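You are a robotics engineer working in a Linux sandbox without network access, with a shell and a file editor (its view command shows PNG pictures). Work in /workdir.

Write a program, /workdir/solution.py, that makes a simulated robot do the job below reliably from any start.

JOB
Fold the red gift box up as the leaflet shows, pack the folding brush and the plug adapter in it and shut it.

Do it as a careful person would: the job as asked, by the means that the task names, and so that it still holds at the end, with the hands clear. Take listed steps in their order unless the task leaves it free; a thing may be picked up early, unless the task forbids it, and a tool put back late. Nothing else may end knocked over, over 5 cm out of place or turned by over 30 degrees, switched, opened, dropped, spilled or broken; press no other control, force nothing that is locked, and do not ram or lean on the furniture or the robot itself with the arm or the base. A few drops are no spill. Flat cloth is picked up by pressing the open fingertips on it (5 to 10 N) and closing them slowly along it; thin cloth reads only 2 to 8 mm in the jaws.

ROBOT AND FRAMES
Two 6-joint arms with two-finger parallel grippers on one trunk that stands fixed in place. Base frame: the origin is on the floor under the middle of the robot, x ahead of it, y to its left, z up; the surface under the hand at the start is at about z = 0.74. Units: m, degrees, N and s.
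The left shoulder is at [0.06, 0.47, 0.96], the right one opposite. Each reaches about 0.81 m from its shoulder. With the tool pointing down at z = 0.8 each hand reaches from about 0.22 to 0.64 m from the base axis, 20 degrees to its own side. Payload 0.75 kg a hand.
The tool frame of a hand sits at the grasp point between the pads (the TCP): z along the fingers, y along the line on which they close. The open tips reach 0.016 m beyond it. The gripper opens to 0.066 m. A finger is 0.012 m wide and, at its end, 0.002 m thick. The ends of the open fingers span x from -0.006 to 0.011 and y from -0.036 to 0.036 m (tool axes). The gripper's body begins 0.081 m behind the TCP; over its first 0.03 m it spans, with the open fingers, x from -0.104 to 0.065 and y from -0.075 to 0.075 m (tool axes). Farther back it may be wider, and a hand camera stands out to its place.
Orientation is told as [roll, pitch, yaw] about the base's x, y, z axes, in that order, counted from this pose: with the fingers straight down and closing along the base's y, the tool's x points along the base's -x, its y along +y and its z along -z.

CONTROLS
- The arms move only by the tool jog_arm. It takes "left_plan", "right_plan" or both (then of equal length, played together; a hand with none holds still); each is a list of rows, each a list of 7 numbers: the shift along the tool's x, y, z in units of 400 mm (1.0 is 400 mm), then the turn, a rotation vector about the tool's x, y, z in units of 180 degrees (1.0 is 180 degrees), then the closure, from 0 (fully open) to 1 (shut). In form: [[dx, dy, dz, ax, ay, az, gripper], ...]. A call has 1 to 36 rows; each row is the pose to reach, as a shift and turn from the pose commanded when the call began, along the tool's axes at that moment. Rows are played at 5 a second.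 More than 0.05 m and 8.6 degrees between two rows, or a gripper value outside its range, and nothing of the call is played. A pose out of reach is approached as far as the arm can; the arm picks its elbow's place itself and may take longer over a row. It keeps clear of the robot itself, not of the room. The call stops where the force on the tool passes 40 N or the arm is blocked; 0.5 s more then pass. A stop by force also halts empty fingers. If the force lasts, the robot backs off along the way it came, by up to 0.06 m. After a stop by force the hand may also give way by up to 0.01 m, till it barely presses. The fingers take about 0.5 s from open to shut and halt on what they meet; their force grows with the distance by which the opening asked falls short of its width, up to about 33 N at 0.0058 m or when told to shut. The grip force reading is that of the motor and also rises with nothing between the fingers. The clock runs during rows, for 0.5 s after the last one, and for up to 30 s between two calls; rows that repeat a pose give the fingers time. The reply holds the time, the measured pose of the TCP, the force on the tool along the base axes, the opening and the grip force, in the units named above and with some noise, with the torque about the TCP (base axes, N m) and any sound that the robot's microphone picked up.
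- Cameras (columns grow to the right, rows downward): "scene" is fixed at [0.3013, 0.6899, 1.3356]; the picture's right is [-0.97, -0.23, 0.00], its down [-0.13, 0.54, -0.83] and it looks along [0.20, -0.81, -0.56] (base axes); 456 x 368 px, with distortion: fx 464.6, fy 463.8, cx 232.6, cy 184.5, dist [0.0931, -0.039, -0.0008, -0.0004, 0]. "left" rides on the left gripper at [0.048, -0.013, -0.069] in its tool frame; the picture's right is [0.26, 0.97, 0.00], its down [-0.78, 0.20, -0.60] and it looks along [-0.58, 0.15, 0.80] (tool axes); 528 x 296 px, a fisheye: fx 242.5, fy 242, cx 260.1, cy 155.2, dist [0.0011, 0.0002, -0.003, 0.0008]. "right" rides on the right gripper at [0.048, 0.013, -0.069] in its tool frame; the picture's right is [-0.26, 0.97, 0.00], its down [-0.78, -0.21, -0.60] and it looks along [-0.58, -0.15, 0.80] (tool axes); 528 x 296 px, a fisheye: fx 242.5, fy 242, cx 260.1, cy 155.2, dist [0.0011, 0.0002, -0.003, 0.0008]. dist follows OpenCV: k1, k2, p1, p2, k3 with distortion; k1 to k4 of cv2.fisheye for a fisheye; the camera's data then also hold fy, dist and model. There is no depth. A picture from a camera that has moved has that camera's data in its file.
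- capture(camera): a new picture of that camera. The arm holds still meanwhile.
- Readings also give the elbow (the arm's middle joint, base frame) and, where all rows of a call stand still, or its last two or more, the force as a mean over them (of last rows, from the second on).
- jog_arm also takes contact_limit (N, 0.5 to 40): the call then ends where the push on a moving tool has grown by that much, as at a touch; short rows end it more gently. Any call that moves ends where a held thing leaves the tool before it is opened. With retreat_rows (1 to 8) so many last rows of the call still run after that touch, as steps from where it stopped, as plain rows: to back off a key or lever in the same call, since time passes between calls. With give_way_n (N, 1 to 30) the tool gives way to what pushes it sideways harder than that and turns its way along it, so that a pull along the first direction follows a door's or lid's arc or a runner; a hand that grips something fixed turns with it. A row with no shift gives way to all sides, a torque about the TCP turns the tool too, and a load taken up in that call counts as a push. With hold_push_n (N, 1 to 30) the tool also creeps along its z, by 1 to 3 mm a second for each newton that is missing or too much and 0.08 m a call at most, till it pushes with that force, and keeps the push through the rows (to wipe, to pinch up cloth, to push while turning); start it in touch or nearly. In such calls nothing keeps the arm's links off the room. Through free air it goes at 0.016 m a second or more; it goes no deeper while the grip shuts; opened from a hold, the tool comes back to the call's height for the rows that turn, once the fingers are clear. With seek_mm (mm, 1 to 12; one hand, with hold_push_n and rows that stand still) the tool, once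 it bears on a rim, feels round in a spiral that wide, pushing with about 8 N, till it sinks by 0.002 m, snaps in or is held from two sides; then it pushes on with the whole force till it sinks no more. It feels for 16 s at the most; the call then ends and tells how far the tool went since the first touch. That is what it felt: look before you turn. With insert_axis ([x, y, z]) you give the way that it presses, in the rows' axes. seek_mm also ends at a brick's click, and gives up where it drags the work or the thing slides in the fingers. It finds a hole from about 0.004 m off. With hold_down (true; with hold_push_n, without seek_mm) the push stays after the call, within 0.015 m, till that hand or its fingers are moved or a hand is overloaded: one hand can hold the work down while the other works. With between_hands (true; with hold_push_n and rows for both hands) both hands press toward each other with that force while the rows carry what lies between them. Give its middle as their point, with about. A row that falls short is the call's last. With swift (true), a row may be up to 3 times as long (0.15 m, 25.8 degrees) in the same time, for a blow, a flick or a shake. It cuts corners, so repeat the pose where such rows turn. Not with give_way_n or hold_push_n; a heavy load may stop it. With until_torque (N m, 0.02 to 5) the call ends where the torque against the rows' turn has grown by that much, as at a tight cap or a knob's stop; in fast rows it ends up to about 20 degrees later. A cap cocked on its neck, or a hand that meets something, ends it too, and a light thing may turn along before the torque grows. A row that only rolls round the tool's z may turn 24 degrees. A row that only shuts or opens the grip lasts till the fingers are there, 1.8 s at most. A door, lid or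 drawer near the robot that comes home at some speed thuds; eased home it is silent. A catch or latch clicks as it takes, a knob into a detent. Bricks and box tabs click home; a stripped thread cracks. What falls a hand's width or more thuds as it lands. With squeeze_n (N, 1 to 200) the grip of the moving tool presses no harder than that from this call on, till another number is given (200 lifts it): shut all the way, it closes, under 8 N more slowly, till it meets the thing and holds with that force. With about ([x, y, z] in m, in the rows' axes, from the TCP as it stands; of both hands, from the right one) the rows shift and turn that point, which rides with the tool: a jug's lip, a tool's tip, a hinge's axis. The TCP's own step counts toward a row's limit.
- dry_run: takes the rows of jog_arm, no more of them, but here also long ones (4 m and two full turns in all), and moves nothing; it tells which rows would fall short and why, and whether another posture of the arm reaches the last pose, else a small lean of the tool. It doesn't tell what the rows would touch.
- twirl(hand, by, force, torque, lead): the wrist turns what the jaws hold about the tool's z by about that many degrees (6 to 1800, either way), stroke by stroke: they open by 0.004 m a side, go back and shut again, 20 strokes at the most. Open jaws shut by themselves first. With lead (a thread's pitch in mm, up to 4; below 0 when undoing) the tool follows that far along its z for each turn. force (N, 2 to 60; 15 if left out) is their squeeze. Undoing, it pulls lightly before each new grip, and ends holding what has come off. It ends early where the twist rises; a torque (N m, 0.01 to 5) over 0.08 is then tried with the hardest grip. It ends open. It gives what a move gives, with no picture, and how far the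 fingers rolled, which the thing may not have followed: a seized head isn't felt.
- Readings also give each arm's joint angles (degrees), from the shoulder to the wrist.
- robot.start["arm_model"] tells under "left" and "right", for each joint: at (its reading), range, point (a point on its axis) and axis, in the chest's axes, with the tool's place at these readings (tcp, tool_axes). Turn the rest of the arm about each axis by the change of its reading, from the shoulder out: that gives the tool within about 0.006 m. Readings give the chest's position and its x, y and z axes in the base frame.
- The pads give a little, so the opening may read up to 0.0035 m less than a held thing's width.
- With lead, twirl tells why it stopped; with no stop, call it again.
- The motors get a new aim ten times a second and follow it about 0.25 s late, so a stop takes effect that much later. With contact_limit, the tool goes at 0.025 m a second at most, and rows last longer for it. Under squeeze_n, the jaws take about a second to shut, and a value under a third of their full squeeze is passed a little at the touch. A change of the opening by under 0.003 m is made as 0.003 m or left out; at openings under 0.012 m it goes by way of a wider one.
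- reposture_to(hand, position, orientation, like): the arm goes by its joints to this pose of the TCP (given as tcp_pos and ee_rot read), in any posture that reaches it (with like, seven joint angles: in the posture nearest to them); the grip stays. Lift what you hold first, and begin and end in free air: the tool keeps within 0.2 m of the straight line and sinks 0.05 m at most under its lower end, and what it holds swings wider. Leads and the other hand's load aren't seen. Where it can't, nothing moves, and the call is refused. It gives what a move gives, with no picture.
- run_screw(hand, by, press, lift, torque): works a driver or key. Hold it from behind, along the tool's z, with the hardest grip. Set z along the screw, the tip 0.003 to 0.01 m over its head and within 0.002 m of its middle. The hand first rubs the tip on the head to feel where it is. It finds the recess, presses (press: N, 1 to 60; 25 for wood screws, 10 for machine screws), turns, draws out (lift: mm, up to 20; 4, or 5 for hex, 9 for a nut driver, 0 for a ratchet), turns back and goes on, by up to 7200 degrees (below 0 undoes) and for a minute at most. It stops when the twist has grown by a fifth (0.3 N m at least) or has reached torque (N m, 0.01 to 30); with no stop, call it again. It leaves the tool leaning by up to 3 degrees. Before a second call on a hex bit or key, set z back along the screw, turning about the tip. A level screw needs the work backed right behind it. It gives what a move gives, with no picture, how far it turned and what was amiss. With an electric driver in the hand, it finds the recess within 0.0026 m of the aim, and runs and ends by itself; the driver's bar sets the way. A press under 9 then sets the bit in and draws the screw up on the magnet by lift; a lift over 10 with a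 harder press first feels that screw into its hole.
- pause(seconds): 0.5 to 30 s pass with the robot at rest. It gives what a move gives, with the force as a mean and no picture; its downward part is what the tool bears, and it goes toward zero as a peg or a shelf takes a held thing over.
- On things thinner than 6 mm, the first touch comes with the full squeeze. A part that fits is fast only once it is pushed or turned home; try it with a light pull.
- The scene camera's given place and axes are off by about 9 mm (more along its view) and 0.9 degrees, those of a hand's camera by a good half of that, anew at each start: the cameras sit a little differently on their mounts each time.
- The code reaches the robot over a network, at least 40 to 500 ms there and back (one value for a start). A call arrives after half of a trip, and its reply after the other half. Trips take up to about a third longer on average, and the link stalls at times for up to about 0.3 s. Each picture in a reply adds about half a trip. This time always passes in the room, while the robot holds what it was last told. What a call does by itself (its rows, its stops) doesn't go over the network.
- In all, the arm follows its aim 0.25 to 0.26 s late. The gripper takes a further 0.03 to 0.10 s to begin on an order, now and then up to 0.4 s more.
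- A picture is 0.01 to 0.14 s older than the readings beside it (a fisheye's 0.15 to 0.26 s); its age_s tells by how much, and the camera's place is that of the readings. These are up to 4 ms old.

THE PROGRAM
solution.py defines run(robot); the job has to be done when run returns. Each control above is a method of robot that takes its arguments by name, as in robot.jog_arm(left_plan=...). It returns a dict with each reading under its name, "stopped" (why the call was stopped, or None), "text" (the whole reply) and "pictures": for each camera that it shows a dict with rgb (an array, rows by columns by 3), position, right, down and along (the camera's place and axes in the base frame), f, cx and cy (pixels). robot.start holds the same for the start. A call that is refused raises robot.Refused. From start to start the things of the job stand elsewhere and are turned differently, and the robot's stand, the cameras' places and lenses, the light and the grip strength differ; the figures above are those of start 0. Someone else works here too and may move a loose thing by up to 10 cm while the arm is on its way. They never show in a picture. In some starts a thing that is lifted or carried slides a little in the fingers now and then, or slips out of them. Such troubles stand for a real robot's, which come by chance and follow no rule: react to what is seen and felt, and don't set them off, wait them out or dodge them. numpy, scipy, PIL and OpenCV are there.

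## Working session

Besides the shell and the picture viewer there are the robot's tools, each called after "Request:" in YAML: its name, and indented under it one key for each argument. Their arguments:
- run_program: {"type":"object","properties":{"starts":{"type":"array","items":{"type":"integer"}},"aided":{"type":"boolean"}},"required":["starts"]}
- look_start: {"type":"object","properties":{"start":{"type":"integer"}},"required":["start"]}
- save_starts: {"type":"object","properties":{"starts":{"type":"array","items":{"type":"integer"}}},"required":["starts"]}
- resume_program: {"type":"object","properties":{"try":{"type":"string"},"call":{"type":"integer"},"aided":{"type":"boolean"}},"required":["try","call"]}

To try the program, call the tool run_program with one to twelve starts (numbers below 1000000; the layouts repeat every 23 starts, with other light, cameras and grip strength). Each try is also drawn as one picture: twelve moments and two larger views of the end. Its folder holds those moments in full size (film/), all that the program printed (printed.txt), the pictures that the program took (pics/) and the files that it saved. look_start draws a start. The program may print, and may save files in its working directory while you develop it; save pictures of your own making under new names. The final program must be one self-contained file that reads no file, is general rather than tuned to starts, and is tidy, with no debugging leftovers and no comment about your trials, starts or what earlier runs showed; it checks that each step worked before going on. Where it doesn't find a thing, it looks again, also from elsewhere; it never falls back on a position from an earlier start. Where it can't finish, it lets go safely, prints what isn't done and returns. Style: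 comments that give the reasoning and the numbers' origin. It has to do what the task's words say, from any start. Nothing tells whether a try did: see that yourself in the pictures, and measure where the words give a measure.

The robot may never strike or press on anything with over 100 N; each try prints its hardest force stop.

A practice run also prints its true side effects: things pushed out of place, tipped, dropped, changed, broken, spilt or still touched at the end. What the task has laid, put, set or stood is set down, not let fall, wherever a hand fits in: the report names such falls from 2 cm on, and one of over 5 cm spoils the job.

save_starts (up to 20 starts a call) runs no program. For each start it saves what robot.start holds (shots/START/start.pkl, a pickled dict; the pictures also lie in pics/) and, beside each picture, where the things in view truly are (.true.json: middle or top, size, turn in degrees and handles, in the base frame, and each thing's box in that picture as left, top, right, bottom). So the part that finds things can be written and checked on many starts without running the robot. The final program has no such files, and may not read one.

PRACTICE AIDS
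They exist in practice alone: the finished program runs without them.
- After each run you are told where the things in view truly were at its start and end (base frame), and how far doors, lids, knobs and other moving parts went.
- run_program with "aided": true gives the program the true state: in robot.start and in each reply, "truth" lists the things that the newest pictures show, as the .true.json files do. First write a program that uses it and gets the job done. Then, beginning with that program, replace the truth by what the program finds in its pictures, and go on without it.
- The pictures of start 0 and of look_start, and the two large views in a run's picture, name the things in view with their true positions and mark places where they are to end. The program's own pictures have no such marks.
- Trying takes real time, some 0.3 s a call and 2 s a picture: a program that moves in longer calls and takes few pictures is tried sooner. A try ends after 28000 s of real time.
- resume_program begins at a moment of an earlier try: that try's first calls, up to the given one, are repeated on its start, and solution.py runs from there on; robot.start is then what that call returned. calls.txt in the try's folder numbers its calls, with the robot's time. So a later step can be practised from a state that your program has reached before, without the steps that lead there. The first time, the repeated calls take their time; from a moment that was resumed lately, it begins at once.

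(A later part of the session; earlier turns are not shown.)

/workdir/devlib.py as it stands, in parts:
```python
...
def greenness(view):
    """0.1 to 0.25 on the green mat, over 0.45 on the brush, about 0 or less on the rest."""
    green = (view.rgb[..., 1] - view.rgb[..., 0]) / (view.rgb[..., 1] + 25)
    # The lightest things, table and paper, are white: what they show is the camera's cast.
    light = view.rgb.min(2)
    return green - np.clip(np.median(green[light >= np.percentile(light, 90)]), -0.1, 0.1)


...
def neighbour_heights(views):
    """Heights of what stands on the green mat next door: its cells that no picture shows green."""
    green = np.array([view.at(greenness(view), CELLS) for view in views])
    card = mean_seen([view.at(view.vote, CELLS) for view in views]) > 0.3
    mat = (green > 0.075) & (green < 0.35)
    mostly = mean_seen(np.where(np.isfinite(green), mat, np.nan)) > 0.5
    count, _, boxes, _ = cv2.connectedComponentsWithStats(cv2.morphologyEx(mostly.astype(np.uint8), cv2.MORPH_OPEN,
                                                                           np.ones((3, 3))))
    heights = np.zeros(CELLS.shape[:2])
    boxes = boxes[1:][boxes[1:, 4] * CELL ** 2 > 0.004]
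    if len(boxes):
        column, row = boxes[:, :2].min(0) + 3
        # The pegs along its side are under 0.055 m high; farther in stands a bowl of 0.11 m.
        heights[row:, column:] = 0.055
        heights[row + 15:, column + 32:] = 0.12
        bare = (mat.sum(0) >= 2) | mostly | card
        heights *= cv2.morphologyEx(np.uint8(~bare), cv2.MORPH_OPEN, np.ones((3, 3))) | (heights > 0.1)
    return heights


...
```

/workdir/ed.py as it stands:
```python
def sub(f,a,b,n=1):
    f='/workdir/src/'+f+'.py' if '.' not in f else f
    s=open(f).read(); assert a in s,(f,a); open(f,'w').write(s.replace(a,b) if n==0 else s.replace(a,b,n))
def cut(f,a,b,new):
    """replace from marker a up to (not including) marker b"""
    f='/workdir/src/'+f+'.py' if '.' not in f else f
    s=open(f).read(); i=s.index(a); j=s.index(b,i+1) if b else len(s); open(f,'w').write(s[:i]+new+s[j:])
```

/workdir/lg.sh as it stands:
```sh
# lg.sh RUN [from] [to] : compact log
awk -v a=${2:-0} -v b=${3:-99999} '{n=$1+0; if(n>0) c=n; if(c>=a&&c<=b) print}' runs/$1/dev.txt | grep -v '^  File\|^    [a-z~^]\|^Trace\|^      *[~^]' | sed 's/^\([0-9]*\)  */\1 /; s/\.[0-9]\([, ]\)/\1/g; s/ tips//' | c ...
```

```bash
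cd /workdir; cat > e.py <<'E'
from ed import *
sub('room','mat = (green > 0.075) & (green < 0.35)','mat = (green > 0.047) & (green < 0.35)')
sub('room','"""0.1 to 0.25 on the green mat, over 0.45 on the brush, about 0 or less on the rest."""','"""0.07 to 0.25 on the green mat, over 0.45 on the brush, under 0.025 on the rest."""')
E
python3 e.py; cat src/pack.py src/items.py
```

```text
# ----------------------------------------------------------------- packing

# The items lie side by side, clear of where the wings and the flap come down. The fingers
# widen upward: at the back they pass between the ears, and at the front they have to lean
# off the wall, so the adapter is set down on one edge.
SLOTS = {BRUSH.name: [move(0, 38, CARD)],
         ADAPTER.name: [move(x, -17, CARD + 2) @ turn(0, -8) for x in (-30, 30)]}
INSIDE = mm(-81, -47), mm(81, 66)


def grasp(lean, roll, spin, skew=0):
    """The hand across an item, in its frame, with the lowest fingertip corner 4 mm over the table."""
    up = 4 + 6 * np.abs(np.sin(np.radians(lean))) + 28 * np.abs(np.sin(np.radians(roll)))
    return (turn(2, skew) @ move(-5 * np.tan(np.radians(lean)), 0, up) @ turn(1, lean) @ turn(0, roll)
            @ turn(2, spin) @ DOWN @ FINGERTIP)


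def grasp_table(*ranges):
    """Grasps from the most upright and square on."""
    lean, roll, spin, skew = np.array(list(product(*ranges))).T
    G = grasp(lean, roll, spin, skew)[np.argsort(np.abs(lean) + 2 * np.abs(roll) + 2 * np.abs(skew), kind="stable")]
    return G[apply(G, np.vstack(BLOCK_POINTS))[..., 2].min(1) > 0.008]


# The first fit between the box's walls; the others reach farther and do for sliding an item nearer.
NEAT_GRASPS = grasp_table(range(-30, 31, 5), (-6, 0, 6), (0, 180), (0,))
FAR_GRASPS = grasp_table(range(-50, 51, 5), (-12, -6, 0, 6, 12), (0, 180), range(-30, 31, 10))


def down_onto(T):
    return np.stack([move(0, 0, 45) @ T, T], -3)


def reachable(arm, T, grasps, things, spare=ENOUGH):
    """Those of the grasps that the arm can make on an item at T."""
    joints = arm.ik(down_onto(T @ grasps))
    for k in np.flatnonzero(arm.slack(joints) > spare):
        if arm.clearance(joints[k], 66, things).min() > 3:
            yield grasps[k]


def near(T, distance):
    return np.linalg.norm(CELLS - T[:3, 3], axis=-1) < distance


def locate(bench, item):
    """Find an item: from close by where it last was, then all over the table. Note whether it is packed."""
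    last, found, views = bench.items.get(item.name), False, []
    if last is not None:
        for arm in sorted(bench.arms, key=lambda arm: np.linalg.norm(last[:3, 3] - arm.shoulder)):
            bench.aim_camera(arm, last[:3, 3], distance=250, slope=22)
            views.append(bench.view(arm))
            if found := bench.note_item(item, views, near(last, 0.15)):
                break
    if not (found or any(bench.note_item(item, bench.sweep(x)) for x in (580, 430, 290, 650))):
        raise Trouble(f"the {item.name} was not found")
    T = inv(bench.box.pose) @ bench.items[item.name]
    points = item_points(item, T)[:, :2]
    if np.all(np.abs(T[:2, 3]) < mm(88, 62)):
        bench.items[item.name] = move(0, 0, CARD) @ bench.items[item.name]
        if np.all((points > INSIDE[0]) & (points < INSIDE[1])):
            bench.packed[item.name] = T
            del bench.items[item.name]


def take(bench, arm, item, G):
    """Grip an item, after a last look from just above it."""
    T = bench.items[item.name]
    bench.clear_for(arm, down_onto(T @ G), 66)
    bench.reach(arm, down_onto(T @ G)[0], 66)
    arm.busy = True
    seen, score = find_item(item, [bench.view(arm)], near(T, 0.13))
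    if score > 0.38:
        seen[2, 3] = T[2, 3]
        seen = min(seen, seen @ turn(2, 180), key=lambda S: apart(S, T)[1])
        if apart(seen, T)[0] > 0.014 or apart(seen, T)[1] > 15:
            raise Trouble(f"the {item.name} is not where it was")
        T = seen
    bench.go(arm, *down_onto(T @ G), hold=1)
    if not -5 < bench.grip(arm, arm.goal, 25) - item.size[1] < 22:
        raise Trouble(f"the {item.name} was missed")
    arm.load = inv(G) @ move(0, 0, item.size[2] / 2), np.array([item.reach, item.size[1] / 2, item.size[2] / 2])
    return bench.items.pop(item.name)


def carry(bench, arm, item, G, origin, goal, move_there, gap):
    """Bring the held item to `goal` and let go; if the way fails with it still in the hand, put it back."""
    try:
        move_there()
    except Trouble:
        goal = arm.now @ inv(G)
        goal[2, 3] = TABLE
        if arm.gap > item.size[1] - 6:
            goal = origin
            bench.reach(arm, down_onto(goal @ G)[0])
            bench.go(arm, goal @ G, hold=1)
        raise
    finally:
        bench.items[item.name], arm.load = goal, None
    bench.release(arm, gap)


def slide(bench, item, wanted):
    """Slide an item over the table to the nearest place that is wanted. Tells whether there was a way."""
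    T = bench.items[item.name]
    things = np.vstack([bench.scenery(item), apply(bench.box.pose, bench.box.points())])
    distance = distance_map(things[things[:, 2] < TABLE + 0.07])

    def margin(T):
        points = item_points(item, T)
        return min(distance[cells_of(points)].min(), 1000 * (points[..., 1].min() - bench.edge) - 20)

    holds = [(arm, G) for arm in bench.arms for G in islice(reachable(arm, T, FAR_GRASPS, things, 3), 12)]
    moves = sorted(product(range(30, 200, 20), range(0, 360, 20), range(-80, 81, 20)), key=lambda m: m[0] + abs(m[2]))
    for far, heading, turned in moves * bool(holds):
        goal = pose(p=turn(2, heading)[:3, 0] * far / 1000) @ T @ turn(2, turned)
        path = polyline([T, goal], 0.012, 4)
        if margin(goal) < 20 or margin(path) < min(margin(T), 10) - 2 or not wanted(goal):
            continue
        for arm, G in holds:
            q = arm.ik(np.array([*path, move(0, 0, 45) @ goal]) @ G)
            if arm.slack(q) > 3 and arm.clearance(q, 66, things).min() > 3:
                bench.clear_for(arm, path @ G, 66)
                take(bench, arm, item, G)
                carry(bench, arm, item, G, T, goal,
                      lambda: bench.go(arm, *move(0, 0, 3) @ path[1:] @ G, goal @ G, hold=1), 66)
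                bench.leave(arm, down_onto(goal @ G)[0])
                return True
    return False


def make_room(bench, options):
    """Slide an item out of the way that keeps the box from a good place. Tells whether that could be done."""
    lying = bench.lying()
    for group in [[item] for item in lying[::-1]] + [lying] * (len(lying) > 1):
        goal = bench.better_place(options, bench.scenery(*group))
        if goal is None:
            continue
        way = bench.plan(goal, options, bench.scenery(*group)).way
        swept = np.vstack([*apply(polyline([bench.box.pose, goal], 0.012, 3), bench.box.points()),
                           *apply(goal @ way.poses, hand_points(way.gap))])
        distance = distance_map(swept[swept[:, 2] < TABLE + 0.07])
        for item in group:
            def room(T):
                return distance[cells_of(item_points(item, T))].min()

            if room(bench.items[item.name]) < 20:
                locate(bench, item)
                if slide(bench, item, lambda T: room(T) > 30):
                    return True
    return False


def fetch(bench, item):
    """Slide an item that lies too far or too awkwardly to where it can be taken neatly."""
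    things = np.vstack([bench.scenery(item), apply(bench.box.pose, bench.box.points())])
    if not slide(bench, item, lambda T: any(True for arm in bench.arms
                                            for _ in reachable(arm, T, NEAT_GRASPS[:22], things, 14))):
        raise Trouble(f"the {item.name} lies where no hand can move it")


def packing_ways(bench, item):
    """Ways to lower the item into one of its slots, with grasps that an arm can make where it lies."""
    T, gap, card, ways = bench.items[item.name], item.size[1] + 6, raised(bench.box), []
    packed = np.vstack([item_points(other, bench.packed[other.name]) for other in ITEMS
                        if other.name in bench.packed] + [card])
    for arm in bench.arms:
        offers = []
        for G in islice(reachable(arm, T, NEAT_GRASPS, bench.scenery(item)), 14):
            def suits(by, frame, arm=arm, q=arm.ik(down_onto(T @ G))):
                return by is arm and arm.clearance(q, 66, apply(frame, card)).min() > 3

            for slot, flip in product(SLOTS[item.name], (0, 180)):
                # The way down is nearer to the box's middle than the slot is.
                poses = move(0, -200 * slot[1, 3] * np.array([1, 1, 0]), [80, 30, 0]) @ slot @ turn(2, flip) @ G
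                if hand_distance(poses, gap, card).min() > 3 and hand_distance(poses, gap, packed).min() > -3:
                    offers.append(Way((G, poses), poses, gap, suits=suits))
        ways += offers[:20]
    return ways


def pack_item(bench, names):
    item = next(item for item in ITEMS if item.name in names)
    for _ in range(3):
        locate(bench, item)
        if item.name in bench.packed:
            return
        if ways := packing_ways(bench, item):
            break
        fetch(bench, item)
    else:
        raise Trouble(f"the {item.name} could not be brought within reach")
    arm, (G, poses), _ = bench.station(ways)
    poses, origin = bench.box.pose @ poses, take(bench, arm, item, G)

    def move_there():
        bench.go(arm, move(0, 0, 20) @ arm.goal)
        bench.reach(arm, poses[0])
        if arm.gap < item.size[1] - 6:
            raise Trouble(f"the {item.name} slipped out")
        bench.go(arm, *poses[1:], hold=1)

    carry(bench, arm, item, G, origin, poses[-1] @ inv(G), move_there, item.size[1] + 6)
    bench.leave(arm, move(0, 0, 80) @ arm.goal)
    locate(bench, item)


# ---------------------------------------------------------- seeing the items
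# An item's frame stands on the table under the middle of its body, x along it. It is
# found by probes: pairs of places just inside and outside the edges of its faces, of
# which one must be lighter (or greener) than the other.

GLARE = np.log(255)               # brightness of an overexposed patch, which hides edges
Item = namedtuple("Item", "name size reach quarters channel contrast probes")


def tealness(view):
    return np.maximum(greenness(view) - 0.2, 0)


def face_probes(middle, u, v, sign, share=0.8):
    """Probes (place, way out, face's normal, sign) round a face with half sides u and v."""
    normal = unit(np.cross(u, v))
    return [(middle + k * a + t * b, k * unit(a), normal, sign)
            for a, b in ((u, v), (v, u)) for k in (1, -1)
            for t in np.linspace(-share, share, 2 + int(np.linalg.norm(b) / 8))]


def adapter_probes(length, width, height):
    """Its top is lighter than all around it; its sides and its two prongs are darker."""
    u, v, w = np.diag([length, width, height]) / 2
    probes = face_probes(2 * w, u, v, 1)
    for out, along in ((u, v), (v, -u), (-u, -v), (-v, u)):
        probes += face_probes(out + w, along, w, -1, 0.6)
    return probes + [(np.array([x, y + k, height / 2]), 1.5 * k * Y, Z, -1)
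                     for x in (28, 32, 36) for y in (-9, 9) for k in (-1, 1)]


def probe_table(probes):
    return [np.array(column, float) for column in zip(*probes)]


# Sizes in mm from the pictures; `reach` is along x, prongs included; `quarters` are the turns to tell apart.
ADAPTER = Item("plug adapter", (45.5, 37.5, 22), 41, range(4), brightness, 0.15,
               probe_table(adapter_probes(45.5, 37.5, 22)))
BRUSH = Item("folding brush", (96, 41, 20), 48, range(1), tealness, 0.15,
             probe_table(face_probes(20 * Z, 47.5 * X, 19.5 * Y, 1, 0.6)))
ITEMS = BRUSH, ADAPTER


def item_points(item, T):
    """Points on the item's top."""
    corners = np.array([(-1, -1), (1, -1), (1, 1), (-1, 1)]) * (item.reach, item.size[1] / 2)
    return apply(T, face(corners) + (item.size[2] - CARD / 2) / 1000 * Z)


def nearness(view, points):
    """A picture counts by how large things appear in it."""
    return (0.3 / np.linalg.norm(points - view.camera[:3, 3], axis=-1)) ** 2


def item_scores(item, views, images, T, width):
    """How well the item fits at each pose (0 to 1), with probes that reach `width` mm to either side."""
    place, way, normal, sign = item.probes
    inner, outer = (apply(T, (place + k * width * way) / 1000) for k in (-1, 1))
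    total, weights = 0, 0
    for view, image in zip(views, images):
        inside, outside = view.at(image, inner), view.at(image, outer)
        step = np.tanh(sign * (inside - outside) / item.contrast)
        facing = np.maximum(unit(apply(inv(T), view.camera[:3, 3])) @ normal.T, 0)
        weight = np.isfinite(step) * facing * nearness(view, T[:, None, :3, 3])
        weight[np.minimum(inside, outside) > GLARE] *= 0.3
        total, weights = total + np.nansum(weight * step, 1), weights + weight.sum(1)
    return total / (weights + 0.05 * len(place))


def likely_poses(item, views, images, allowed):
    """The allowed places where, seen from above, there is most of a step on all sides of the item's top."""
    rows, columns = np.nonzero(allowed)
    tops = np.float32([view.at(image, CELLS + item.size[2] / 1000 * Z) for view, image in zip(views, images)])
    near = np.float32([nearness(view, CELLS[rows, columns]) for view in views])
    slopes = np.stack(np.gradient(tops, axis=(1, 2)), -1)
    best, yaws = np.zeros(CELLS.shape[:2], np.float32), np.zeros(CELLS.shape[:2])
    for yaw in range(0, 180, 15):
        R, sides = turn(2, yaw)[:2, :2], []
        for axis in (0, 1):
            steps = np.tanh(2 * slopes @ np.float32(R[:, axis]) / item.contrast)
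            for k in (1, -1):
                places = [k * R[:, axis] * item.size[axis] + t * R[:, 1 - axis] * item.size[1 - axis]
                          for t in (-0.6, 0, 0.6)]
                side = np.mean([np.roll(steps, -np.round(p / 2000 / CELL).astype(int), (1, 2))[:, rows, columns]
                                for p in places], 0)
                sides.append(-k * np.nansum(near * side, 0) / (np.sum(near * np.isfinite(side), 0) + 0.3))
        score = np.mean(sides, 0) + np.min(sides, 0)
        better = score > best[rows, columns]
        best[rows[better], columns[better]], yaws[rows[better], columns[better]] = score[better], yaw
    peaks = np.nonzero((best == cv2.dilate(best, np.ones((9, 9)))) & (best > 0))
    return (pose(p=CELLS[peaks]) @ turn(2, yaws[peaks]))[np.argsort(-best[peaks])[:5]]


def find_item(item, views, allowed):
    """The item's best pose on the allowed cells, and its score."""
    images = [item.channel(view).astype(np.float32) for view in views]
    found = [(0, np.eye(4))]
    for T, quarter in product(likely_poses(item, views, images, allowed), item.quarters):
        T = T @ turn(2, 90 * quarter)
        for shift, angle, width in ((3, 5, 3), (1, 1.5, 2)):
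            x, y, yaw = np.array(list(product(range(-2, 3), repeat=3))).T
            tried = T @ move(shift * x, shift * y, 0) @ turn(2, angle * yaw)
            scores = item_scores(item, views, images, tried, width)
            T = tried[scores.argmax()]
        found.append((scores.max(), T))
    score, T = max(found, key=lambda pair: pair[0])
    return T, score
```

```bash
cd /workdir; sh lg.sh 086_start0 190 2000 | grep -v ' off \|anchor\|MARK' | cut -c1-130 | awk 'NR<8 || /Start/ || $1>690 || /find/ || /==/' | head -90
```

```text
192 station R 
195 glance r 0.000 0 -0 -0 
207 glance r 0.002 0 0 0  err 20 -8 1 
Starting the step over: the box is not where it was.
215 look 0.005 0.005 (274 -97 -17.7) RS=4 | err -0 2 0 
215 station R 
218 glance r 0.000 0 0 -0 
Starting the step over: the box is not where it was.
Starting the step over: the panel did not stand up between the fingers.
== 1 set the sides upright
== 2 fold the ears in
== 3 crease the front wall
== 4 raise it and roll the inner wall over
== 5 press its tabs home
== 6 raise the lid's wings
691 glance r 0.000 -11 1 -3  err 0 1 0 LS-4 LBE+4 LFE-4 rim-23
704 glance r 0.000 -4 1 -1  err -1 2 -0 LS-4 LBE+4 LFE-4 rim-23
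721 look 0.000 0.000 (299 -251 -34.5) rim=57 inner=97 RW=75 LW=72 | err 2 1 0 LW-4 LBE+4 LFE-4 rim-23
== 7 raise the flap and the back wall
726 glance r 0.000 0 1 0 
731 shifted (294 -9 -0.1) rim=57 inner=97 RW=75 LW=72 | err 1 1 0 LBE+4 LFE-4 rim-23
734 station L Spot(name='flap', spin=1, along=15)
737 glance l 0.000 -1 0 0 
749 glance l 0.000 1 -0 0  err 0 1 0 LW-4 LBE+4
761 glance l 0.002 -0 -0 0  err -3 9 0 LW-4 LBE+4 flap+13
788 look 0.006 0.006 (294 -6 1.3) rim=57 inner=97 back=41 lid=3 flap=41 RW=72 LW=75 | err 0 2 0 LFE-4 rim-24
== 8 pack the brush and the adapter
 find fold 0.85 [603  72.7]
 find fold 0.91 [601  72.5]
 find fold 0.78 [560  84.9]
803 station L 
 find fold 0.90 [556  86.8]
 find fold 0.68 [285.   31.1]
822 look 0.005 0.005 (295 -6 1.4) rim=57 inner=97 back=41 lid=3 flap=41 RW=72 LW=76 | err 1 2 0 LFE-4 rim-24
 find plug 0.65 [ 497 -229.7]
 find plug 0.56 [ 499.  -231.9]
 find plug 0.70 [ 525.  -227.9]
 find plug 0.60 [ 527.  -228.4]
 find plug 0.71 [ 552 -226.8]
 find plug 0.56 [ 552. -228.]
Starting the step over: the plug adapter could not be brought within reach.
862 look 0.006 0.006 (294 -6 1.3) rim=57 inner=97 back=41 lid=4 flap=41 RW=71 LW=76 | err 0 2 0 LFE-4 rim-24
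 find plug 0.62 [ 580 -224.9]
 find plug 0.54 [ 580 -225. ]
 find plug 0.66 [ 607 -227. ]
 find plug 0.53 [ 608. -228.]
 find plug 0.57 [ 588 -199.3]
 find plug 0.54 [ 589 -200.6]
Starting the step over: the plug adapter could not be brought within reach.
902 look 0.005 0.005 (294 -6 1.3) rim=56 inner=97 back=40 lid=4 flap=40 RW=71 LW=76 | err 0 2 0 lid+4 LFE-4 rim-24
 find plug 0.54 [ 580. -168.]
 find plug 0.60 [ 594 -219.4]
Starting the step over: the plug adapter is not where it was.
914 look 0.005 0.005 (294 -5 1.4) rim=56 inner=97 back=41 lid=4 flap=41 RW=71 LW=76 | err 0 2 0 lid+4 LFE-4 rim-25
 find plug 0.60 [ 579 -168.5]
 find plug 0.51 [ 580 -170.1]
 find plug 0.68 [ 559 -141.4]
 find plug 0.58 [ 560 -141.8]
 find plug 0.74 [ 540 -116.8]
 find plug 0.64 [ 541 -118.6]
Starting the step over: the plug adapter could not be brought within reach.
954 look 0.005 0.005 (294 -6 1.3) rim=56 inner=97 back=40 lid=4 flap=40 RW=71 LW=76 | err -0 2 0 lid+4 LFE-4 rim-25
devlib.Trouble: it did not work with: plug adapter
```

```bash
cd /workdir; sh lg.sh 086_start0 192 330 | cut -c1-130 | awk '$0!=p{print} {p=$0}' | grep -v 'grip [lr]' | head -120
```

```text
192 station R 
195 glance r 0.000 0 -0 -0 
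196 r off -1,2,1 85,3,4 151,4,2 F 1,1,2 gap 66 (300 -108 -16.7) 
197 r off -1,1,-1 85,3,2 151,3,0 F 3,5,24 gap 65 (300 -108 -16.8) 
198 r off -7,-2,-0 90,2,2 148,3,0 F 8,5,10 gap 58 (291 -107 -17.2) 
199 r off -7,-2,-1 90,2,2 149,3,0 F 8,4,11 gap 58 (290 -106 -17.4) 
199 anchor -6 0  err 4 -0 0 
200 r off -10,-1,-3 93,2,3 137,3,17 F 5,2,14 gap 45 (283 -105 -17.9) RS=4
201 r off -20,-1,-8 100,2,4 100,2,4 F 1,0,2 gap 0 (287 -106 -17.5) RS=4
202 r off -1,0,2 106,1,6 169,2,29 F -1,-1,-2 gap 66 (274 -99 -17.9) RS=3
203 r off -0,-0,0 107,0,9 172,2,20 F -2,-6,1 gap 66 (274 -99 -18.0) RS=3
204 r off 1,1,-1 108,1,67 174,3,67 F -1,1,-3 gap 66 (274 -99 -18.0) RS=3
207 glance r 0.002 0 0 0  err 20 -8 1 
Starting the step over: the box is not where it was.
208 r off 1,0,0 109,1,68 175,2,66 F -1,-0,-3 gap 66 (274 -99 -18.0) RS=3
215 look 0.005 0.005 (274 -97 -17.7) RS=4 | err -0 2 0 
215 station R 
218 glance r 0.000 0 0 -0 
219 r off 1,1,1 87,3,3 153,3,2 F -2,-5,2 gap 66 (274 -99 -17.9) RS=3
220 r off 1,0,-0 87,3,2 153,3,1 F -1,-3,21 gap 66 (274 -99 -17.9) RS=3
221 r off -4,-1,-1 88,3,2 148,3,0 F 7,5,12 gap 59 (269 -97 -18.2) RS=3
222 r off -4,-1,-1 89,3,2 148,3,0 F 7,5,12 gap 59 (268 -97 -18.2) RS=3
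222 anchor -3 0  err 3 1 0 
223 r off -4,-1,-1 92,3,3 145,3,21 F 7,4,15 gap 55 (263 -95 -19.0) RS=24
224 r off -5,0,-1 92,4,4 130,3,43 F 3,-5,26 gap 54 (261 -95 -18.7) RS=51
225 r off -1,-2,-0 92,3,4 136,4,53 F -0,0,-3 gap 66 (263 -98 -18.6) RS=25
226 r off 2,0,0 96,6,9 161,6,21 F -3,-6,2 gap 66 (263 -98 -18.2) RS=25
227 r off 1,1,-0 95,6,67 161,6,67 F -0,-1,-3 gap 66 (263 -98 -18.2) RS=25
230 glance r 0.008 -0 0 -0  err 8 2 0 RS+18
231 r off 2,-0,1 92,4,3 154,4,2 F 0,1,2 gap 61 (263 -98 -18.2) RS=25
232 r off 2,-1,-1 92,4,2 153,4,0 F 1,-0,21 gap 61 (263 -98 -18.2) RS=25
233 r off -5,-1,-1 93,4,2 140,4,0 F 6,4,12 gap 48 (258 -97 -18.3) RS=26
234 r off -5,-1,-1 92,4,2 140,4,0 F 5,2,12 gap 48 (258 -97 -18.3) RS=26
234 anchor -2 -0  err 10 0 0 RS+17
235 r off -4,-0,-0 92,5,3 137,4,18 F 6,3,16 gap 47 (254 -95 -19.1) RS=47
236 r off -6,2,-0 91,7,3 123,6,36 F 3,-10,27 gap 45 (254 -95 -18.9) RS=77
237 r off -1,-0,-1 91,7,4 135,7,53 F -0,5,-4 gap 66 (257 -100 -18.7) RS=42
238 r off 1,-0,0 94,7,9 159,7,20 F -2,-7,1 gap 66 (257 -101 -18.3) RS=42
239 r off 1,-0,0 93,7,68 159,7,68 F -0,-1,-3 gap 66 (257 -101 -18.2) RS=42
242 glance r 0.002 -0 10 -0  err 11 15 0 RS+9
243 r off 0,-0,1 92,17,4 146,17,2 F -3,-8,4 gap 54 (257 -101 -18.2) RS=41
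244 r off -0,-0,-0 91,17,2 145,17,1 F -1,-5,18 gap 54 (257 -101 -18.2) RS=41
245 r off -0,-0,-0 91,17,2 130,17,2 F 3,6,9 gap 39 (258 -101 -18.3) RS=43
246 r off -0,-0,-0 91,17,3 120,17,3 F 2,6,7 gap 29 (258 -101 -18.3) RS=56
247 r off -1,-1,-0 91,17,2 108,17,2 F 2,2,7 gap 17 (258 -102 -18.4) RS=69
248 r off -1,-1,-0 91,17,2 95,17,2 F 2,2,7 gap 3 (259 -102 -18.4) RS=83
249 r off -1,-2,0 91,17,3 94,17,3 F 1,2,-1 gap 2 (259 -103 -18.3) 
249 anchor -1 -1  err 7 16 0 RS-36
251 r off -2,3,1 90,18,8 92,18,10 F -0,-2,6 gap 3 (259 -100 -18.0) RS=126 UP2,1
252 r off 2,1,0 90,18,5 93,18,5 F -2,-7,1 gap 2 (260 -103 -17.9) 
253 r off 0,0,-0 85,17,4 134,17,4 F -3,-6,2 gap 49 (260 -103 -18.0) RS=73
254 r off -0,-1,-0 84,15,67 133,15,67 F -1,1,-4 gap 49 (260 -103 -18.0) RS=73
260 look 0.010 0.010 (259 -101 -17.9) RS=71 | err -1 2 0 
263 glance r 0.000 0 -1 0 
264 r off 1,0,-0 119,1,14 81,1,14 F -0,1,3 gap 37 (260 -103 -18.0) RS=73
265 r off -0,-0,-0 103,0,14 93,0,14 F 3,5,-3 gap 9 (252 -99 -18.4) RS=75
266 r off -1,-0,0 92,0,15 90,0,15 F 2,6,0 gap 2 (258 -102 -17.9) 
267 r off 0,0,0 93,-0,15 91,-0,15 F -3,-7,2 gap 2 (336 -40 13.8) 
268 r off 1,-2,-1 121,-2,14 84,-2,14 F -11,-8,1 gap 37 (336 -40 13.8) RS=73
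269 r off 2,-2,0 122,-1,73 85,-1,73 F 4,3,-3 gap 37 (336 -40 13.8) RS=73
269 shifted (337 -39 13.8) RS=72 | err 1 0 0 
275 glance l 0.001 3 1 0 
276 l off 0,-1,0 30,201,4 -26,167,4 F 0,-1,2 gap 66 (336 -40 13.8) RS=73
277 l off 0,1,-2 29,203,1 -26,168,2 F -0,-1,8 gap 66 (336 -39 13.8) RS=72
278 l off -3,4,-2 9,228,3 -29,174,2 F 2,-6,2 gap 66 (325 -16 15.3) RS=72
279 l off -0,-3,1 17,217,34 -20,164,34 F 1,1,-2 gap 66 (325 -16 15.2) RS=72
285 look 0.001 0.001 (324 -14 15.3) RS=71 | err -1 2 0 
285 shifted (324 -14 15.3) RS=71 | err -1 2 0 
289 glance l 0.001 1 -1 0 
290 l off -0,4,-2 118,4,12 82,4,12 F -4,10,1 gap 36 (325 -16 15.2) RS=72
291 l off -0,-1,0 103,2,15 94,1,15 F 5,-12,-3 gap 9 (318 -19 14.4) RS=76
292 l off -1,0,2 93,2,17 91,2,17 F 2,-5,0 gap 2 (323 -18 15.3) 
293 l off 2,1,1 94,2,16 92,2,16 F 5,-9,0 gap 2 (401 9 40.0) 
294 l off 2,-1,1 123,0,16 85,0,15 F -1,10,1 gap 37 (401 9 40.1) RS=73
295 l off 2,-0,0 123,1,73 86,1,73 F 1,-1,-2 gap 37 (401 9 40.1) RS=73
295 shifted (401 11 40.0) RS=71 | err 0 3 -0 
297 station L 
301 glance l 0.000 0 -2 0 
302 l off -2,-0,1 -88,38,4 -154,39,2 F 3,9,3 gap 66 (401 9 40.1) RS=73
303 l off -2,0,-3 -88,39,0 -154,39,-1 F 2,5,21 gap 66 (401 9 40.0) RS=72
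304 l off 4,1,-3 -88,39,0 -146,39,-1 F -7,-7,12 gap 58 (404 13 40.3) RS=72
305 l off 5,2,-3 -88,39,0 -146,39,-1 F -7,-7,12 gap 58 (404 13 40.4) RS=72
305 anchor 1 3  err -1 -2 -0 
306 l off 6,2,-3 -88,39,0 -143,39,18 F -5,-5,14 gap 57 (408 18 39.7) RS=72 LS=22
307 l off 26,3,-23 -90,39,1 -90,39,1 F -1,5,7 gap 0 (410 21 40.3) RS=72 LS=4
308 l off -1,0,-1 -98,39,4 -142,40,53 F 1,-8,-3 gap 66 (412 20 40.5) RS=72 LS=4
309 l off -3,-0,1 -101,39,9 -165,39,21 F 1,9,2 gap 66 (412 20 40.5) RS=72 LS=4
310 l off -1,1,1 -99,40,69 -165,40,69 F 0,-1,-2 gap 66 (412 20 40.5) RS=72 LS=4
313 glance l 0.001 0 0 0  err -8 -8 -0 LS-4
Starting the step over: the box is not where it was.
314 l off 1,-1,1 -98,38,68 -164,38,66 F -0,-1,-3 gap 66 (412 20 40.5) RS=72 LS=4
321 look 0.003 0.003 (411 22 40.7) RS=72 LS=7 | err -1 3 0 
323 station L 
326 glance l 0.000 -0 -0 -0 
327 l off -2,0,1 -88,42,4 -154,42,2 F -1,-1,2 gap 66 (412 20 40.5) RS=72 LS=4
328 l off -2,2,-3 -88,44,0 -154,44,-1 F -0,1,23 gap 66 (412 20 40.5) RS=72 LS=4
329 l off 1,2,-3 -88,44,0 -146,44,-1 F -6,-1,13 gap 57 (413 21 40.6) RS=72 LS=4
330 l off 2,2,-3 -88,44,0 -146,44,-1 F -5,-1,13 gap 57 (413 21 40.6) RS=72 LS=4
330 anchor -1 1  err -4 2 -0 
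```

```bash
cd /workdir; awk '/^def crease_lid/,/^def at_wing/' runs/086_start1/devlib_used.py; for r in 086_start1 086_start3 087_start1 083_start8; do echo $r; awk '/^== 9/,/^== 10/' runs/$r/dev.txt | sed 's/^\([0-9]*\)  */\1 /; s/\.[0-9]\([, ]\)/\1/g; s/ tips//' | cut -c1-150; done
```

```text
def crease_lid(bench, _):
    """Bend the lid's crease a little, so that it and not the back wall gives when the lid is shut.

    One hand clamps the front wall. The other stands the back wall up and pushes down on the lid's end.
    """
    keys = [(bench.box["back"] - 10, 0), (65, 0), (88, 0), (89, 18), (89, 32), (78, 42), (68, 50), (45, 22)]

    def path(spin, keys):
        return np.array([over_corner(bench.box, spin, *key) for key in keys])

    # Leaning out by 42 degrees, the clamp stays clear of the flap.
    clamps = [straddle(move(0, -63, 50) @ turn(2, -90), -42, 24, spin, -12) for spin in SPINS]
    arm, spin, hold = bench.station([Way(spin, path(spin, keys), 18) for spin in SPINS],
                                    [Way(None, np.array([T @ move(0, 0, -35), T]), 26) for T in clamps])
    holder = bench.other(arm)
    bench.approach(holder, hold.poses[0], 36)
    bench.work(holder, hold.poses[1])
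    if bench.grip(holder, holder.goal, 8, push=1) < 5:
        raise Trouble("the front wall was missed")
    bench.approach(arm, path(spin, keys)[0], 18)
    bench.expect(back=45, lid=17, flap=bench.box["flap"])
    for k, push in enumerate((0, 0, 1, 3, 3, 3)):
        bench.work(arm, *path(spin, steps(keys[k:k + 2], 6)), push=push, hold=SET * (k == 5))
    bench.work(arm, *path(spin, steps(keys[-2:], 8)))
    bench.leave(arm)
    bench.park(arm)
    bench.release(holder, 44)
    bench.leave(holder)


def at_wing(box, side, back, lid, out, up=0, gap=64):
086_start1
== 9 crease the lid
595 station L 1
599 glance r 0.000 -0 0 0 
600 r off -0,-1,-0 -1,-47,53 -1,-73,29 F -2,-3,2 gap 36 (341 -15 -13.5) back=42 flap=55 RW~74 LW=73
601 r off 1,-1,-1 0,-52,48 0,-69,33 F -1,-4,3 gap 22 (341 -15 -13.5) back=42 flap=55 RW~74 LW=73
602 r off 1,-1,-1 0,-52,48 0,-69,33 F -2,-4,3 gap 22 (340 -15 -13.4) back=42 flap=55 RW~74 LW=73
602 grip r off 1,-1,-1 0,-52,48 0,-69,33 F -2,-4,3 gap 22 (340 -15 -13.4) back=42 flap=55 RW~74 LW=73
606 l off 0,1,1 1,144,168 1,133,181 F -0,2,-4 gap 17 (341 -13 -13.3) back~42 lid=2 flap=55 RW=74 LW=73
607 l off 2,-0,5 1,71,181 1,60,195 F -6,3,4 gap 17 (341 -13 -13.5) back=84 lid=6 flap=55 RW=74 LW=73
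608 l off 2,-3,8 1,29,176 1,17,188 F -5,3,6 gap 16 (341 -13 -13.6) back=90 lid=17 flap=55 RW=74 LW=73
609 l off 2,0,1 2,7,158 2,-7,166 F -4,3,3 gap 17 (341 -13 -13.4) back=78 lid=48 flap=55 RW=74 LW=73
610 l off 2,-0,4 2,19,161 1,5,169 F 7,-6,4 gap 17 (341 -13 -13.4) back=72 lid=50 flap=55 RW=74 LW=73
611 l off 2,-1,5 2,32,161 2,17,170 F 6,-4,4 gap 17 (341 -13 -13.3) back~72 lid=55 flap=55 RW=73 LW=73
612 l off 0,1,-0 1,155,157 1,143,170 F 7,-1,-2 gap 17 (341 -13 -13.3) back~72 lid=29 flap=55 RW=73 LW=73
613 l off 0,0,0 1,185,183 1,173,196 F -0,-0,-4 gap 17 (341 -12 -13.2) back~72 lid=29 flap=55 RW=73 LW~73
616 r off 1,2,-1 0,-44,55 0,-77,26 F -0,-1,-0 gap 44 (341 -12 -13.4) back=46 lid=29 flap~55 RW=73 LW~73
617 r off -0,1,-2 -0,-72,84 -0,-105,55 F 2,5,-4 gap 44 (341 -12 -13.4) back=46 lid=29 flap~55 RW=73 LW~73
623 look 0.001 0.001 (341 -12 -13.5) back=42 lid=34 flap=52 RW=74 LW=73 | err 0 -0 -0 lid+5
MARK s10 623 pics 102 wall 588 cpu 39 sim 1184
== 10 tuck the wings and the flap in
086_start3
== 9 crease the lid
626 glance r 0.001 -1 0 0 
627 r off 1,0,0 0,-50,15 0,-76,15 F 1,1,2 gap 25 (303 -27 -33.4) back=42 flap=55 RW~73 LW=72
628 r off 1,-1,-1 -0,-58,13 -0,-67,13 F 0,-3,2 gap 8 (302 -28 -33.2) back=42 flap=55 RW~73 LW=72
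629 r off 0,-1,-1 -0,-58,13 -0,-67,13 F 1,-3,2 gap 8 (302 -28 -33.2) back=42 flap=55 RW~73 LW=72
629 grip r off 0,-1,-1 -0,-58,13 -0,-67,13 F 1,-3,2 gap 8 (302 -28 -33.2) back=42 flap=55 RW~73 LW=72
630 r off 1,-0,-0 -0,-58,14 -0,-66,14 F -1,-6,1 gap 8 (311 -31 -0.3) back=41 flap=55 RW~73 LW=72
631 r off 0,0,0 0,-48,15 0,-75,15 F -1,0,1 gap 26 (311 -32 -0.3) back=41 flap=55 RW~73 LW=72
632 r off 1,-1,-0 0,-50,72 1,-76,72 F 0,0,-4 gap 26 (311 -32 -0.3) back=41 flap=55 RW~73 LW=72
632 shifted (311 -31 -0.0) back=40 lid=4 flap=54 RW=73 LW=72 | err -0 1 0 lid+4
635 station L 1
639 glance r 0.002 -0 0 0 
640 r off -0,0,1 -0,-71,30 -1,-44,55 F -2,-4,3 gap 36 (311 -32 -0.3) back=41 flap=55 RW~73 LW=72
641 r off 0,2,-0 -0,-66,34 -0,-50,49 F -2,-3,3 gap 21 (311 -30 0.0) back=41 flap=55 RW~73 LW=72
642 r off 0,2,-0 -0,-66,34 -0,-50,49 F -3,-3,4 gap 21 (311 -30 0.1) back=41 flap=55 RW~73 LW=72
642 grip r off 0,2,-0 -0,-66,34 -0,-50,49 F -3,-3,4 gap 21 (311 -30 0.1) back=41 flap=55 RW~73 LW=72
646 l off 1,1,-0 -0,144,167 -0,133,180 F -4,4,0 gap 17 (311 -29 0.3) back~41 lid=3 flap=55 RW=73 LW=72
647 l off 1,-1,4 -0,71,181 -0,60,194 F -2,6,3 gap 17 (311 -29 0.2) back=84 lid=6 flap=55 RW=73 LW=72
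648 l off 1,1,0 -0,34,167 -0,21,180 F -3,7,2 gap 17 (311 -29 0.3) back=90 lid=16 flap=55 RW=73 LW=72
649 l off 1,1,-1 -0,8,155 -0,-6,164 F -1,6,4 gap 17 (311 -29 0.3) back=90 lid=31 flap=58 RW=73 LW=72
650 l off 1,-1,4 -0,20,160 -0,4,169 F 4,-7,3 gap 18 (311 -29 0.3) back=88 lid=29 flap=61 RW=73 LW=72
651 l off 1,-1,5 -0,33,160 -0,17,170 F 3,-6,3 gap 18 (311 -29 0.4) back=79 lid=36 flap=65 RW=73 LW=72
652 l off 0,-1,-0 -0,153,157 -0,142,170 F 3,-4,-3 gap 17 (311 -29 0.5) back~79 lid=18 flap=55 RW=73 LW=72
653 l off 1,-1,-1 0,185,181 0,173,195 F 4,-3,-2 gap 17 (311 -29 0.5) back~79 lid=17 flap=55 RW=73 LW=72
656 r off 1,3,0 -0,-74,27 -0,-42,56 F -0,-1,1 gap 43 (311 -29 0.4) back=46 lid=17 flap~55 RW=73 LW=72
657 r off -1,0,-1 -2,-104,55 -2,-71,85 F 3,3,-4 gap 43 (311 -29 0.4) back=46 lid=17 flap~55 RW=73 LW=72
663 look 0.004 0.004 (311 -27 0.8) back=43 lid=21 flap=53 RW=73 LW=73 | err -1 1 0 lid+4
MARK s10 663 pics 104 wall 621 cpu 40 sim 1253
== 10 tuck the wings and the flap in
087_start1
== 9 crease the lid
595 station L 1
599 glance r 0.000 -0 0 -0 
600 r off -0,-1,-1 -1,-47,53 -1,-74,29 F -1,-4,2 gap 36 (341 -15 -13.5) back=42 flap=55 RW~74 LW=73
601 r off 1,-1,-1 -0,-52,48 -0,-69,33 F -1,-4,3 gap 22 (341 -15 -13.6) back=42 flap=55 RW~74 LW=73
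602 r off 1,-1,-1 -0,-52,48 -0,-69,33 F -1,-4,3 gap 22 (341 -14 -13.5) back=42 flap=55 RW~74 LW=73
602 grip r off 1,-1,-1 -0,-52,48 -0,-69,33 F -1,-4,3 gap 22 (341 -14 -13.5) back=42 flap=55 RW~74 LW=73
606 l off 0,2,0 0,69,165 0,69,165 F -5,3,0 gap 0 (341 -14 -13.6) back=86 lid=5 flap=55 RW=74 LW=73
608 l off 1,0,2 0,12,148 0,12,148 F -3,5,3 gap 0 (340 -20 -11.6) back=90 lid=27 flap=54 RW=74 LW=73 UP19,17
609 l off -0,-0,1 -2,186,114 -2,186,114 F 1,-1,2 gap 0 (341 -17 -13.8) back=50 lid=13 flap=54 RW=74 LW=73 UP19,17
610 l off -0,-0,1 -2,212,141 -2,212,141 F 0,-1,-3 gap 0 (342 -14 -13.8) back=50 lid=13 flap=54 RW~74 LW~73 UP19,17
613 r off 1,1,-2 -1,-52,54 -0,-85,25 F -1,-2,1 gap 43 (344 -6 -14.0) back=36 lid=9 flap=54 RW~74 LW~73
614 r off -1,0,-0 -2,-79,85 -2,-111,56 F 1,4,-5 gap 43 (344 -6 -14.0) back=36 lid=9 flap=54 RW~74 LW~73
620 look 0.002 0.002 (344 -6 -14.2) back=33 lid=14 flap=53 RW=74 LW=72 | err -0 0 -0 lid+4
MARK s10 620 pics 102 wall 570 cpu 2 sim 1181
== 10 tuck the wings and the flap in
083_start8
== 9 crease the lid
693 station L 1
697 glance r 0.000 0 0 0 
698 r off 0,-1,-0 0,-48,53 0,-74,29 F -1,-3,4 gap 36 (308 -113 -19.1) back=37 flap=41 RW=64 LW=73
699 r off 0,0,-2 -0,-52,47 -0,-69,32 F -1,-2,2 gap 22 (310 -112 -19.0) back=36 flap=41 RW=64 LW=73
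700 r off 0,0,-2 -0,-53,47 -0,-69,32 F -0,-2,2 gap 22 (310 -112 -19.0) back=36 flap=41 RW=64 LW=73
700 grip r off 0,0,-2 -0,-53,47 -0,-69,32 F -0,-2,2 gap 22 (310 -112 -19.0) back=36 flap=41 RW=64 LW=73
704 l off 1,1,-0 0,146,170 0,135,183 F -7,4,0 gap 17 (310 -112 -19.0) back=64 lid=4 flap=41 RW=64 LW=73
705 l off 1,1,2 1,72,182 1,61,195 F -7,5,2 gap 17 (310 -112 -18.8) back=83 lid=7 flap=42 RW=64 LW=73
706 l off 1,2,0 1,35,168 1,23,182 F -7,5,3 gap 18 (310 -112 -18.9) back=90 lid=16 flap=42 RW=64 LW=73
707 l off 1,2,-1 1,9,156 1,-5,166 F -8,6,1 gap 18 (310 -112 -19.0) back=90 lid=30 flap=45 RW=64 LW=73
708 l off 1,-0,3 0,19,159 0,5,170 F 9,-7,3 gap 18 (310 -111 -18.9) back=88 lid=28 flap=45 RW=64 LW=73
709 l off 0,-1,6 0,31,162 0,17,173 F 7,-6,4 gap 18 (310 -111 -18.8) back=84 lid=29 flap=53 RW=64 LW=73
710 l off 1,0,2 1,157,161 1,146,175 F 8,-2,-2 gap 17 (310 -111 -18.8) back=52 lid=14 flap=43 RW=64 LW=73
711 l off 1,0,1 1,188,187 1,176,201 F 7,-2,-1 gap 17 (310 -111 -18.8) back=44 lid=13 flap=41 RW=64 LW=73
715 r off 0,1,-2 0,-45,54 0,-77,25 F 0,-1,0 gap 43 (310 -111 -18.8) back=44 lid=13 flap=41 RW=64 LW=73
716 r off 0,0,-1 -0,-72,85 -0,-105,56 F 2,4,-4 gap 43 (310 -111 -18.8) back=44 lid=13 flap=41 RW=64 LW=73
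723 look 0.001 0.001 (310 -112 -19.1) back=41 lid=18 flap=38 RW=64 LW=78 | err 0 -1 -0 lid+6 back-4 LW+5
MARK s10 723 pics 115 wall 652 cpu 5 sim 1529
== 10 tuck the wings and the flap in
```

```bash
cd /workdir; awk '/^def over_corner/,/^def crease_lid/' runs/086_start1/devlib_used.py; cat src/geo.py | head -80; cat src/shape.py
```

```text
def over_corner(box, spin, back, lid, gap=18):
    """The nearly shut fingers astride the outer corner between lid and flap."""
    slope, flap = back + lid - 90, box["flap"] + 5
    roll = np.clip(slope + flap / 2, 40, 80)
    reach = min(20 + max(0, flap - 60) / 6, gap * np.sin(np.radians(roll - slope)) / np.sin(np.radians(flap)))
    tip = on_flap(box.but(back=back, lid=lid, flap=flap), 0, reach)
    return straddle(pose(p=tip) @ turn(2, 90), roll - 90, gap, spin)


def crease_lid(bench, _):
import re
from collections import namedtuple
from itertools import islice, product

import cv2
import numpy as np
from scipy.optimize import least_squares
from scipy.spatial.transform import Rotation

# ---------------------------------------------------------------- geometry
# Poses are 4x4 matrices in metres; most helpers also take stacks of them.

X, Y, Z = np.eye(3)
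TABLE = 0.74


def mm(*values):
    return np.array(values, float) / 1000


def unit(v):
    return np.asarray(v, float) / np.linalg.norm(v, axis=-1, keepdims=True)


def pose(R=np.eye(3), p=(0, 0, 0)):
    R, p = np.asarray(R, float), np.asarray(p, float)
    T = np.zeros(np.broadcast_shapes(R.shape[:-2], p.shape[:-1]) + (4, 4))
    T[..., :3, :3], T[..., :3, 3], T[..., 3, 3] = R, p, 1
    return T


def rotation(v):
    return cv2.Rodrigues(np.asarray(v, float))[0]


def rotvec(R):
    return Rotation.from_matrix(R).as_rotvec()


def about(axis, radians):
    """Turn about coordinate axis 0, 1 or 2."""
    c, s = np.cos(radians), np.sin(radians)
    i, j = (axis + 1) % 3, (axis + 2) % 3
    T = np.zeros(np.shape(c) + (4, 4))
    T[..., axis, axis] = T[..., 3, 3] = 1
    T[..., i, i], T[..., j, j], T[..., j, i], T[..., i, j] = c, c, s, -s
    return T


def turn(axis, degrees):
    return about(axis, np.radians(degrees))


def move(*millimetres):
    return pose(p=np.stack(np.broadcast_arrays(*millimetres), -1) / 1000)


def twist(v):
    return pose(rotation(v[:3]), v[3:6])


def inv(T):
    Rt = np.swapaxes(T[..., :3, :3], -1, -2)
    return pose(Rt, -(Rt @ T[..., :3, 3:])[..., 0])


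def apply(T, points):
    points = np.asarray(points, float)
    moved = points @ np.swapaxes(T[..., :3, :3], -1, -2)
    return moved + (T[..., None, :3, 3] if points.ndim > 1 else T[..., :3, 3])


def between(A, B, t):
    R = A[:3, :3] @ rotation(t * rotvec(A[:3, :3].T @ B[:3, :3]))
    return pose(R, A[:3, 3] + t * (B[:3, 3] - A[:3, 3]))


def apart(A, B):
    """Distance (m) and angle (degrees) between two poses."""
    cos = (np.sum(A[:3, :3] * B[:3, :3]) - 1) / 2


# ---------------------------------------------------------- the hand's shape
# In the tool frame, in mm, from the robot's data and its outline in the scene camera.
# The fingers are pyramids that end at z = 16. The blocks (lowest and highest corner) are
# the rail, the motor and the two camera brackets.

BLOCKS = np.array([[(-32, -76, -100), (30, 76, -71)], [(-40, -28, -230), (28, 28, -100)],
                   [(-115, -24, -135), (-40, 24, -95)], [(30, -24, -92), (62, 24, -70)]], float)
FINGERTIP = move(-3, 0, -16)      # from the middle of the fingers' ends to the TCP
STAND = 0.18, 0.845               # the robot keeps its hands out of x and z both below these


def lattice(low, high, step):
    """Points (m) on the edges of a block (mm)."""
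    ticks = [np.linspace(a, b, int(np.ceil((b - a) / step)) + 1) for a, b in zip(low, high)]
    grid = np.stack(np.meshgrid(*ticks), -1).reshape(-1, 3)
    return grid[((grid == low) | (grid == high)).sum(1) >= 2] / 1000


BLOCK_POINTS = [lattice(*block, 20) for block in BLOCKS]
STAND_PARTS = [lattice((0, y, 760), (160, y + 100, 820), 40) for y in range(-500, 500, 100)]
LINK_POINTS = lattice((-35, -35, 0), (35, 35, 300), 35)


def hand_parts(gap):
    """Points that span the two fingers and the blocks."""
    back = np.array([0, 22, 44, 66, 87.0])
    w = np.minimum(back, 66)
    finger = np.vstack([np.c_[3 - 0.05 * w + side * (6 + 0.33 * w), gap / 2 + outer * (2 + 0.38 * w), 16 - back]
                        for side in (1, -1) for outer in (0, 1)]) / 1000
    return [finger, finger * (1, -1, 1), *BLOCK_POINTS]


def hand_points(gap):
    return np.vstack(hand_parts(gap))


def block(a, b, c):
    """Distance from a block, given how far a point lies outside of it along each axis."""
    outside = np.sqrt(np.maximum(a, 0) ** 2 + np.maximum(b, 0) ** 2 + np.maximum(c, 0) ** 2)
    return outside + np.minimum(np.maximum(np.maximum(a, b), c), 0)


def hand_distance(T, gap, points):
    """Least distance (mm, below 0 inside) of the points from the hand, for each of its poses."""
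    x, y, z = np.moveaxis(apply(inv(T), points).astype(np.float32) * 1000, -1, 0)
    w, y = np.clip(16 - z, 0, 66), np.abs(y)
    out = y - np.asarray(gap)[..., None] / 2
    d = block(0.95 * (np.abs(x - 3 + 0.05 * w) - 6 - 0.33 * w), np.maximum(-out, 0.93 * (out - 2 - 0.38 * w)),
              np.maximum(z - 16, -71 - z))
    for (x0, _, z0), (x1, y1, z1) in BLOCKS:
        d = np.minimum(d, block(np.maximum(x0 - x, x - x1), y - y1, np.maximum(z0 - z, z - z1)))
    return d.min(-1, initial=999)
```

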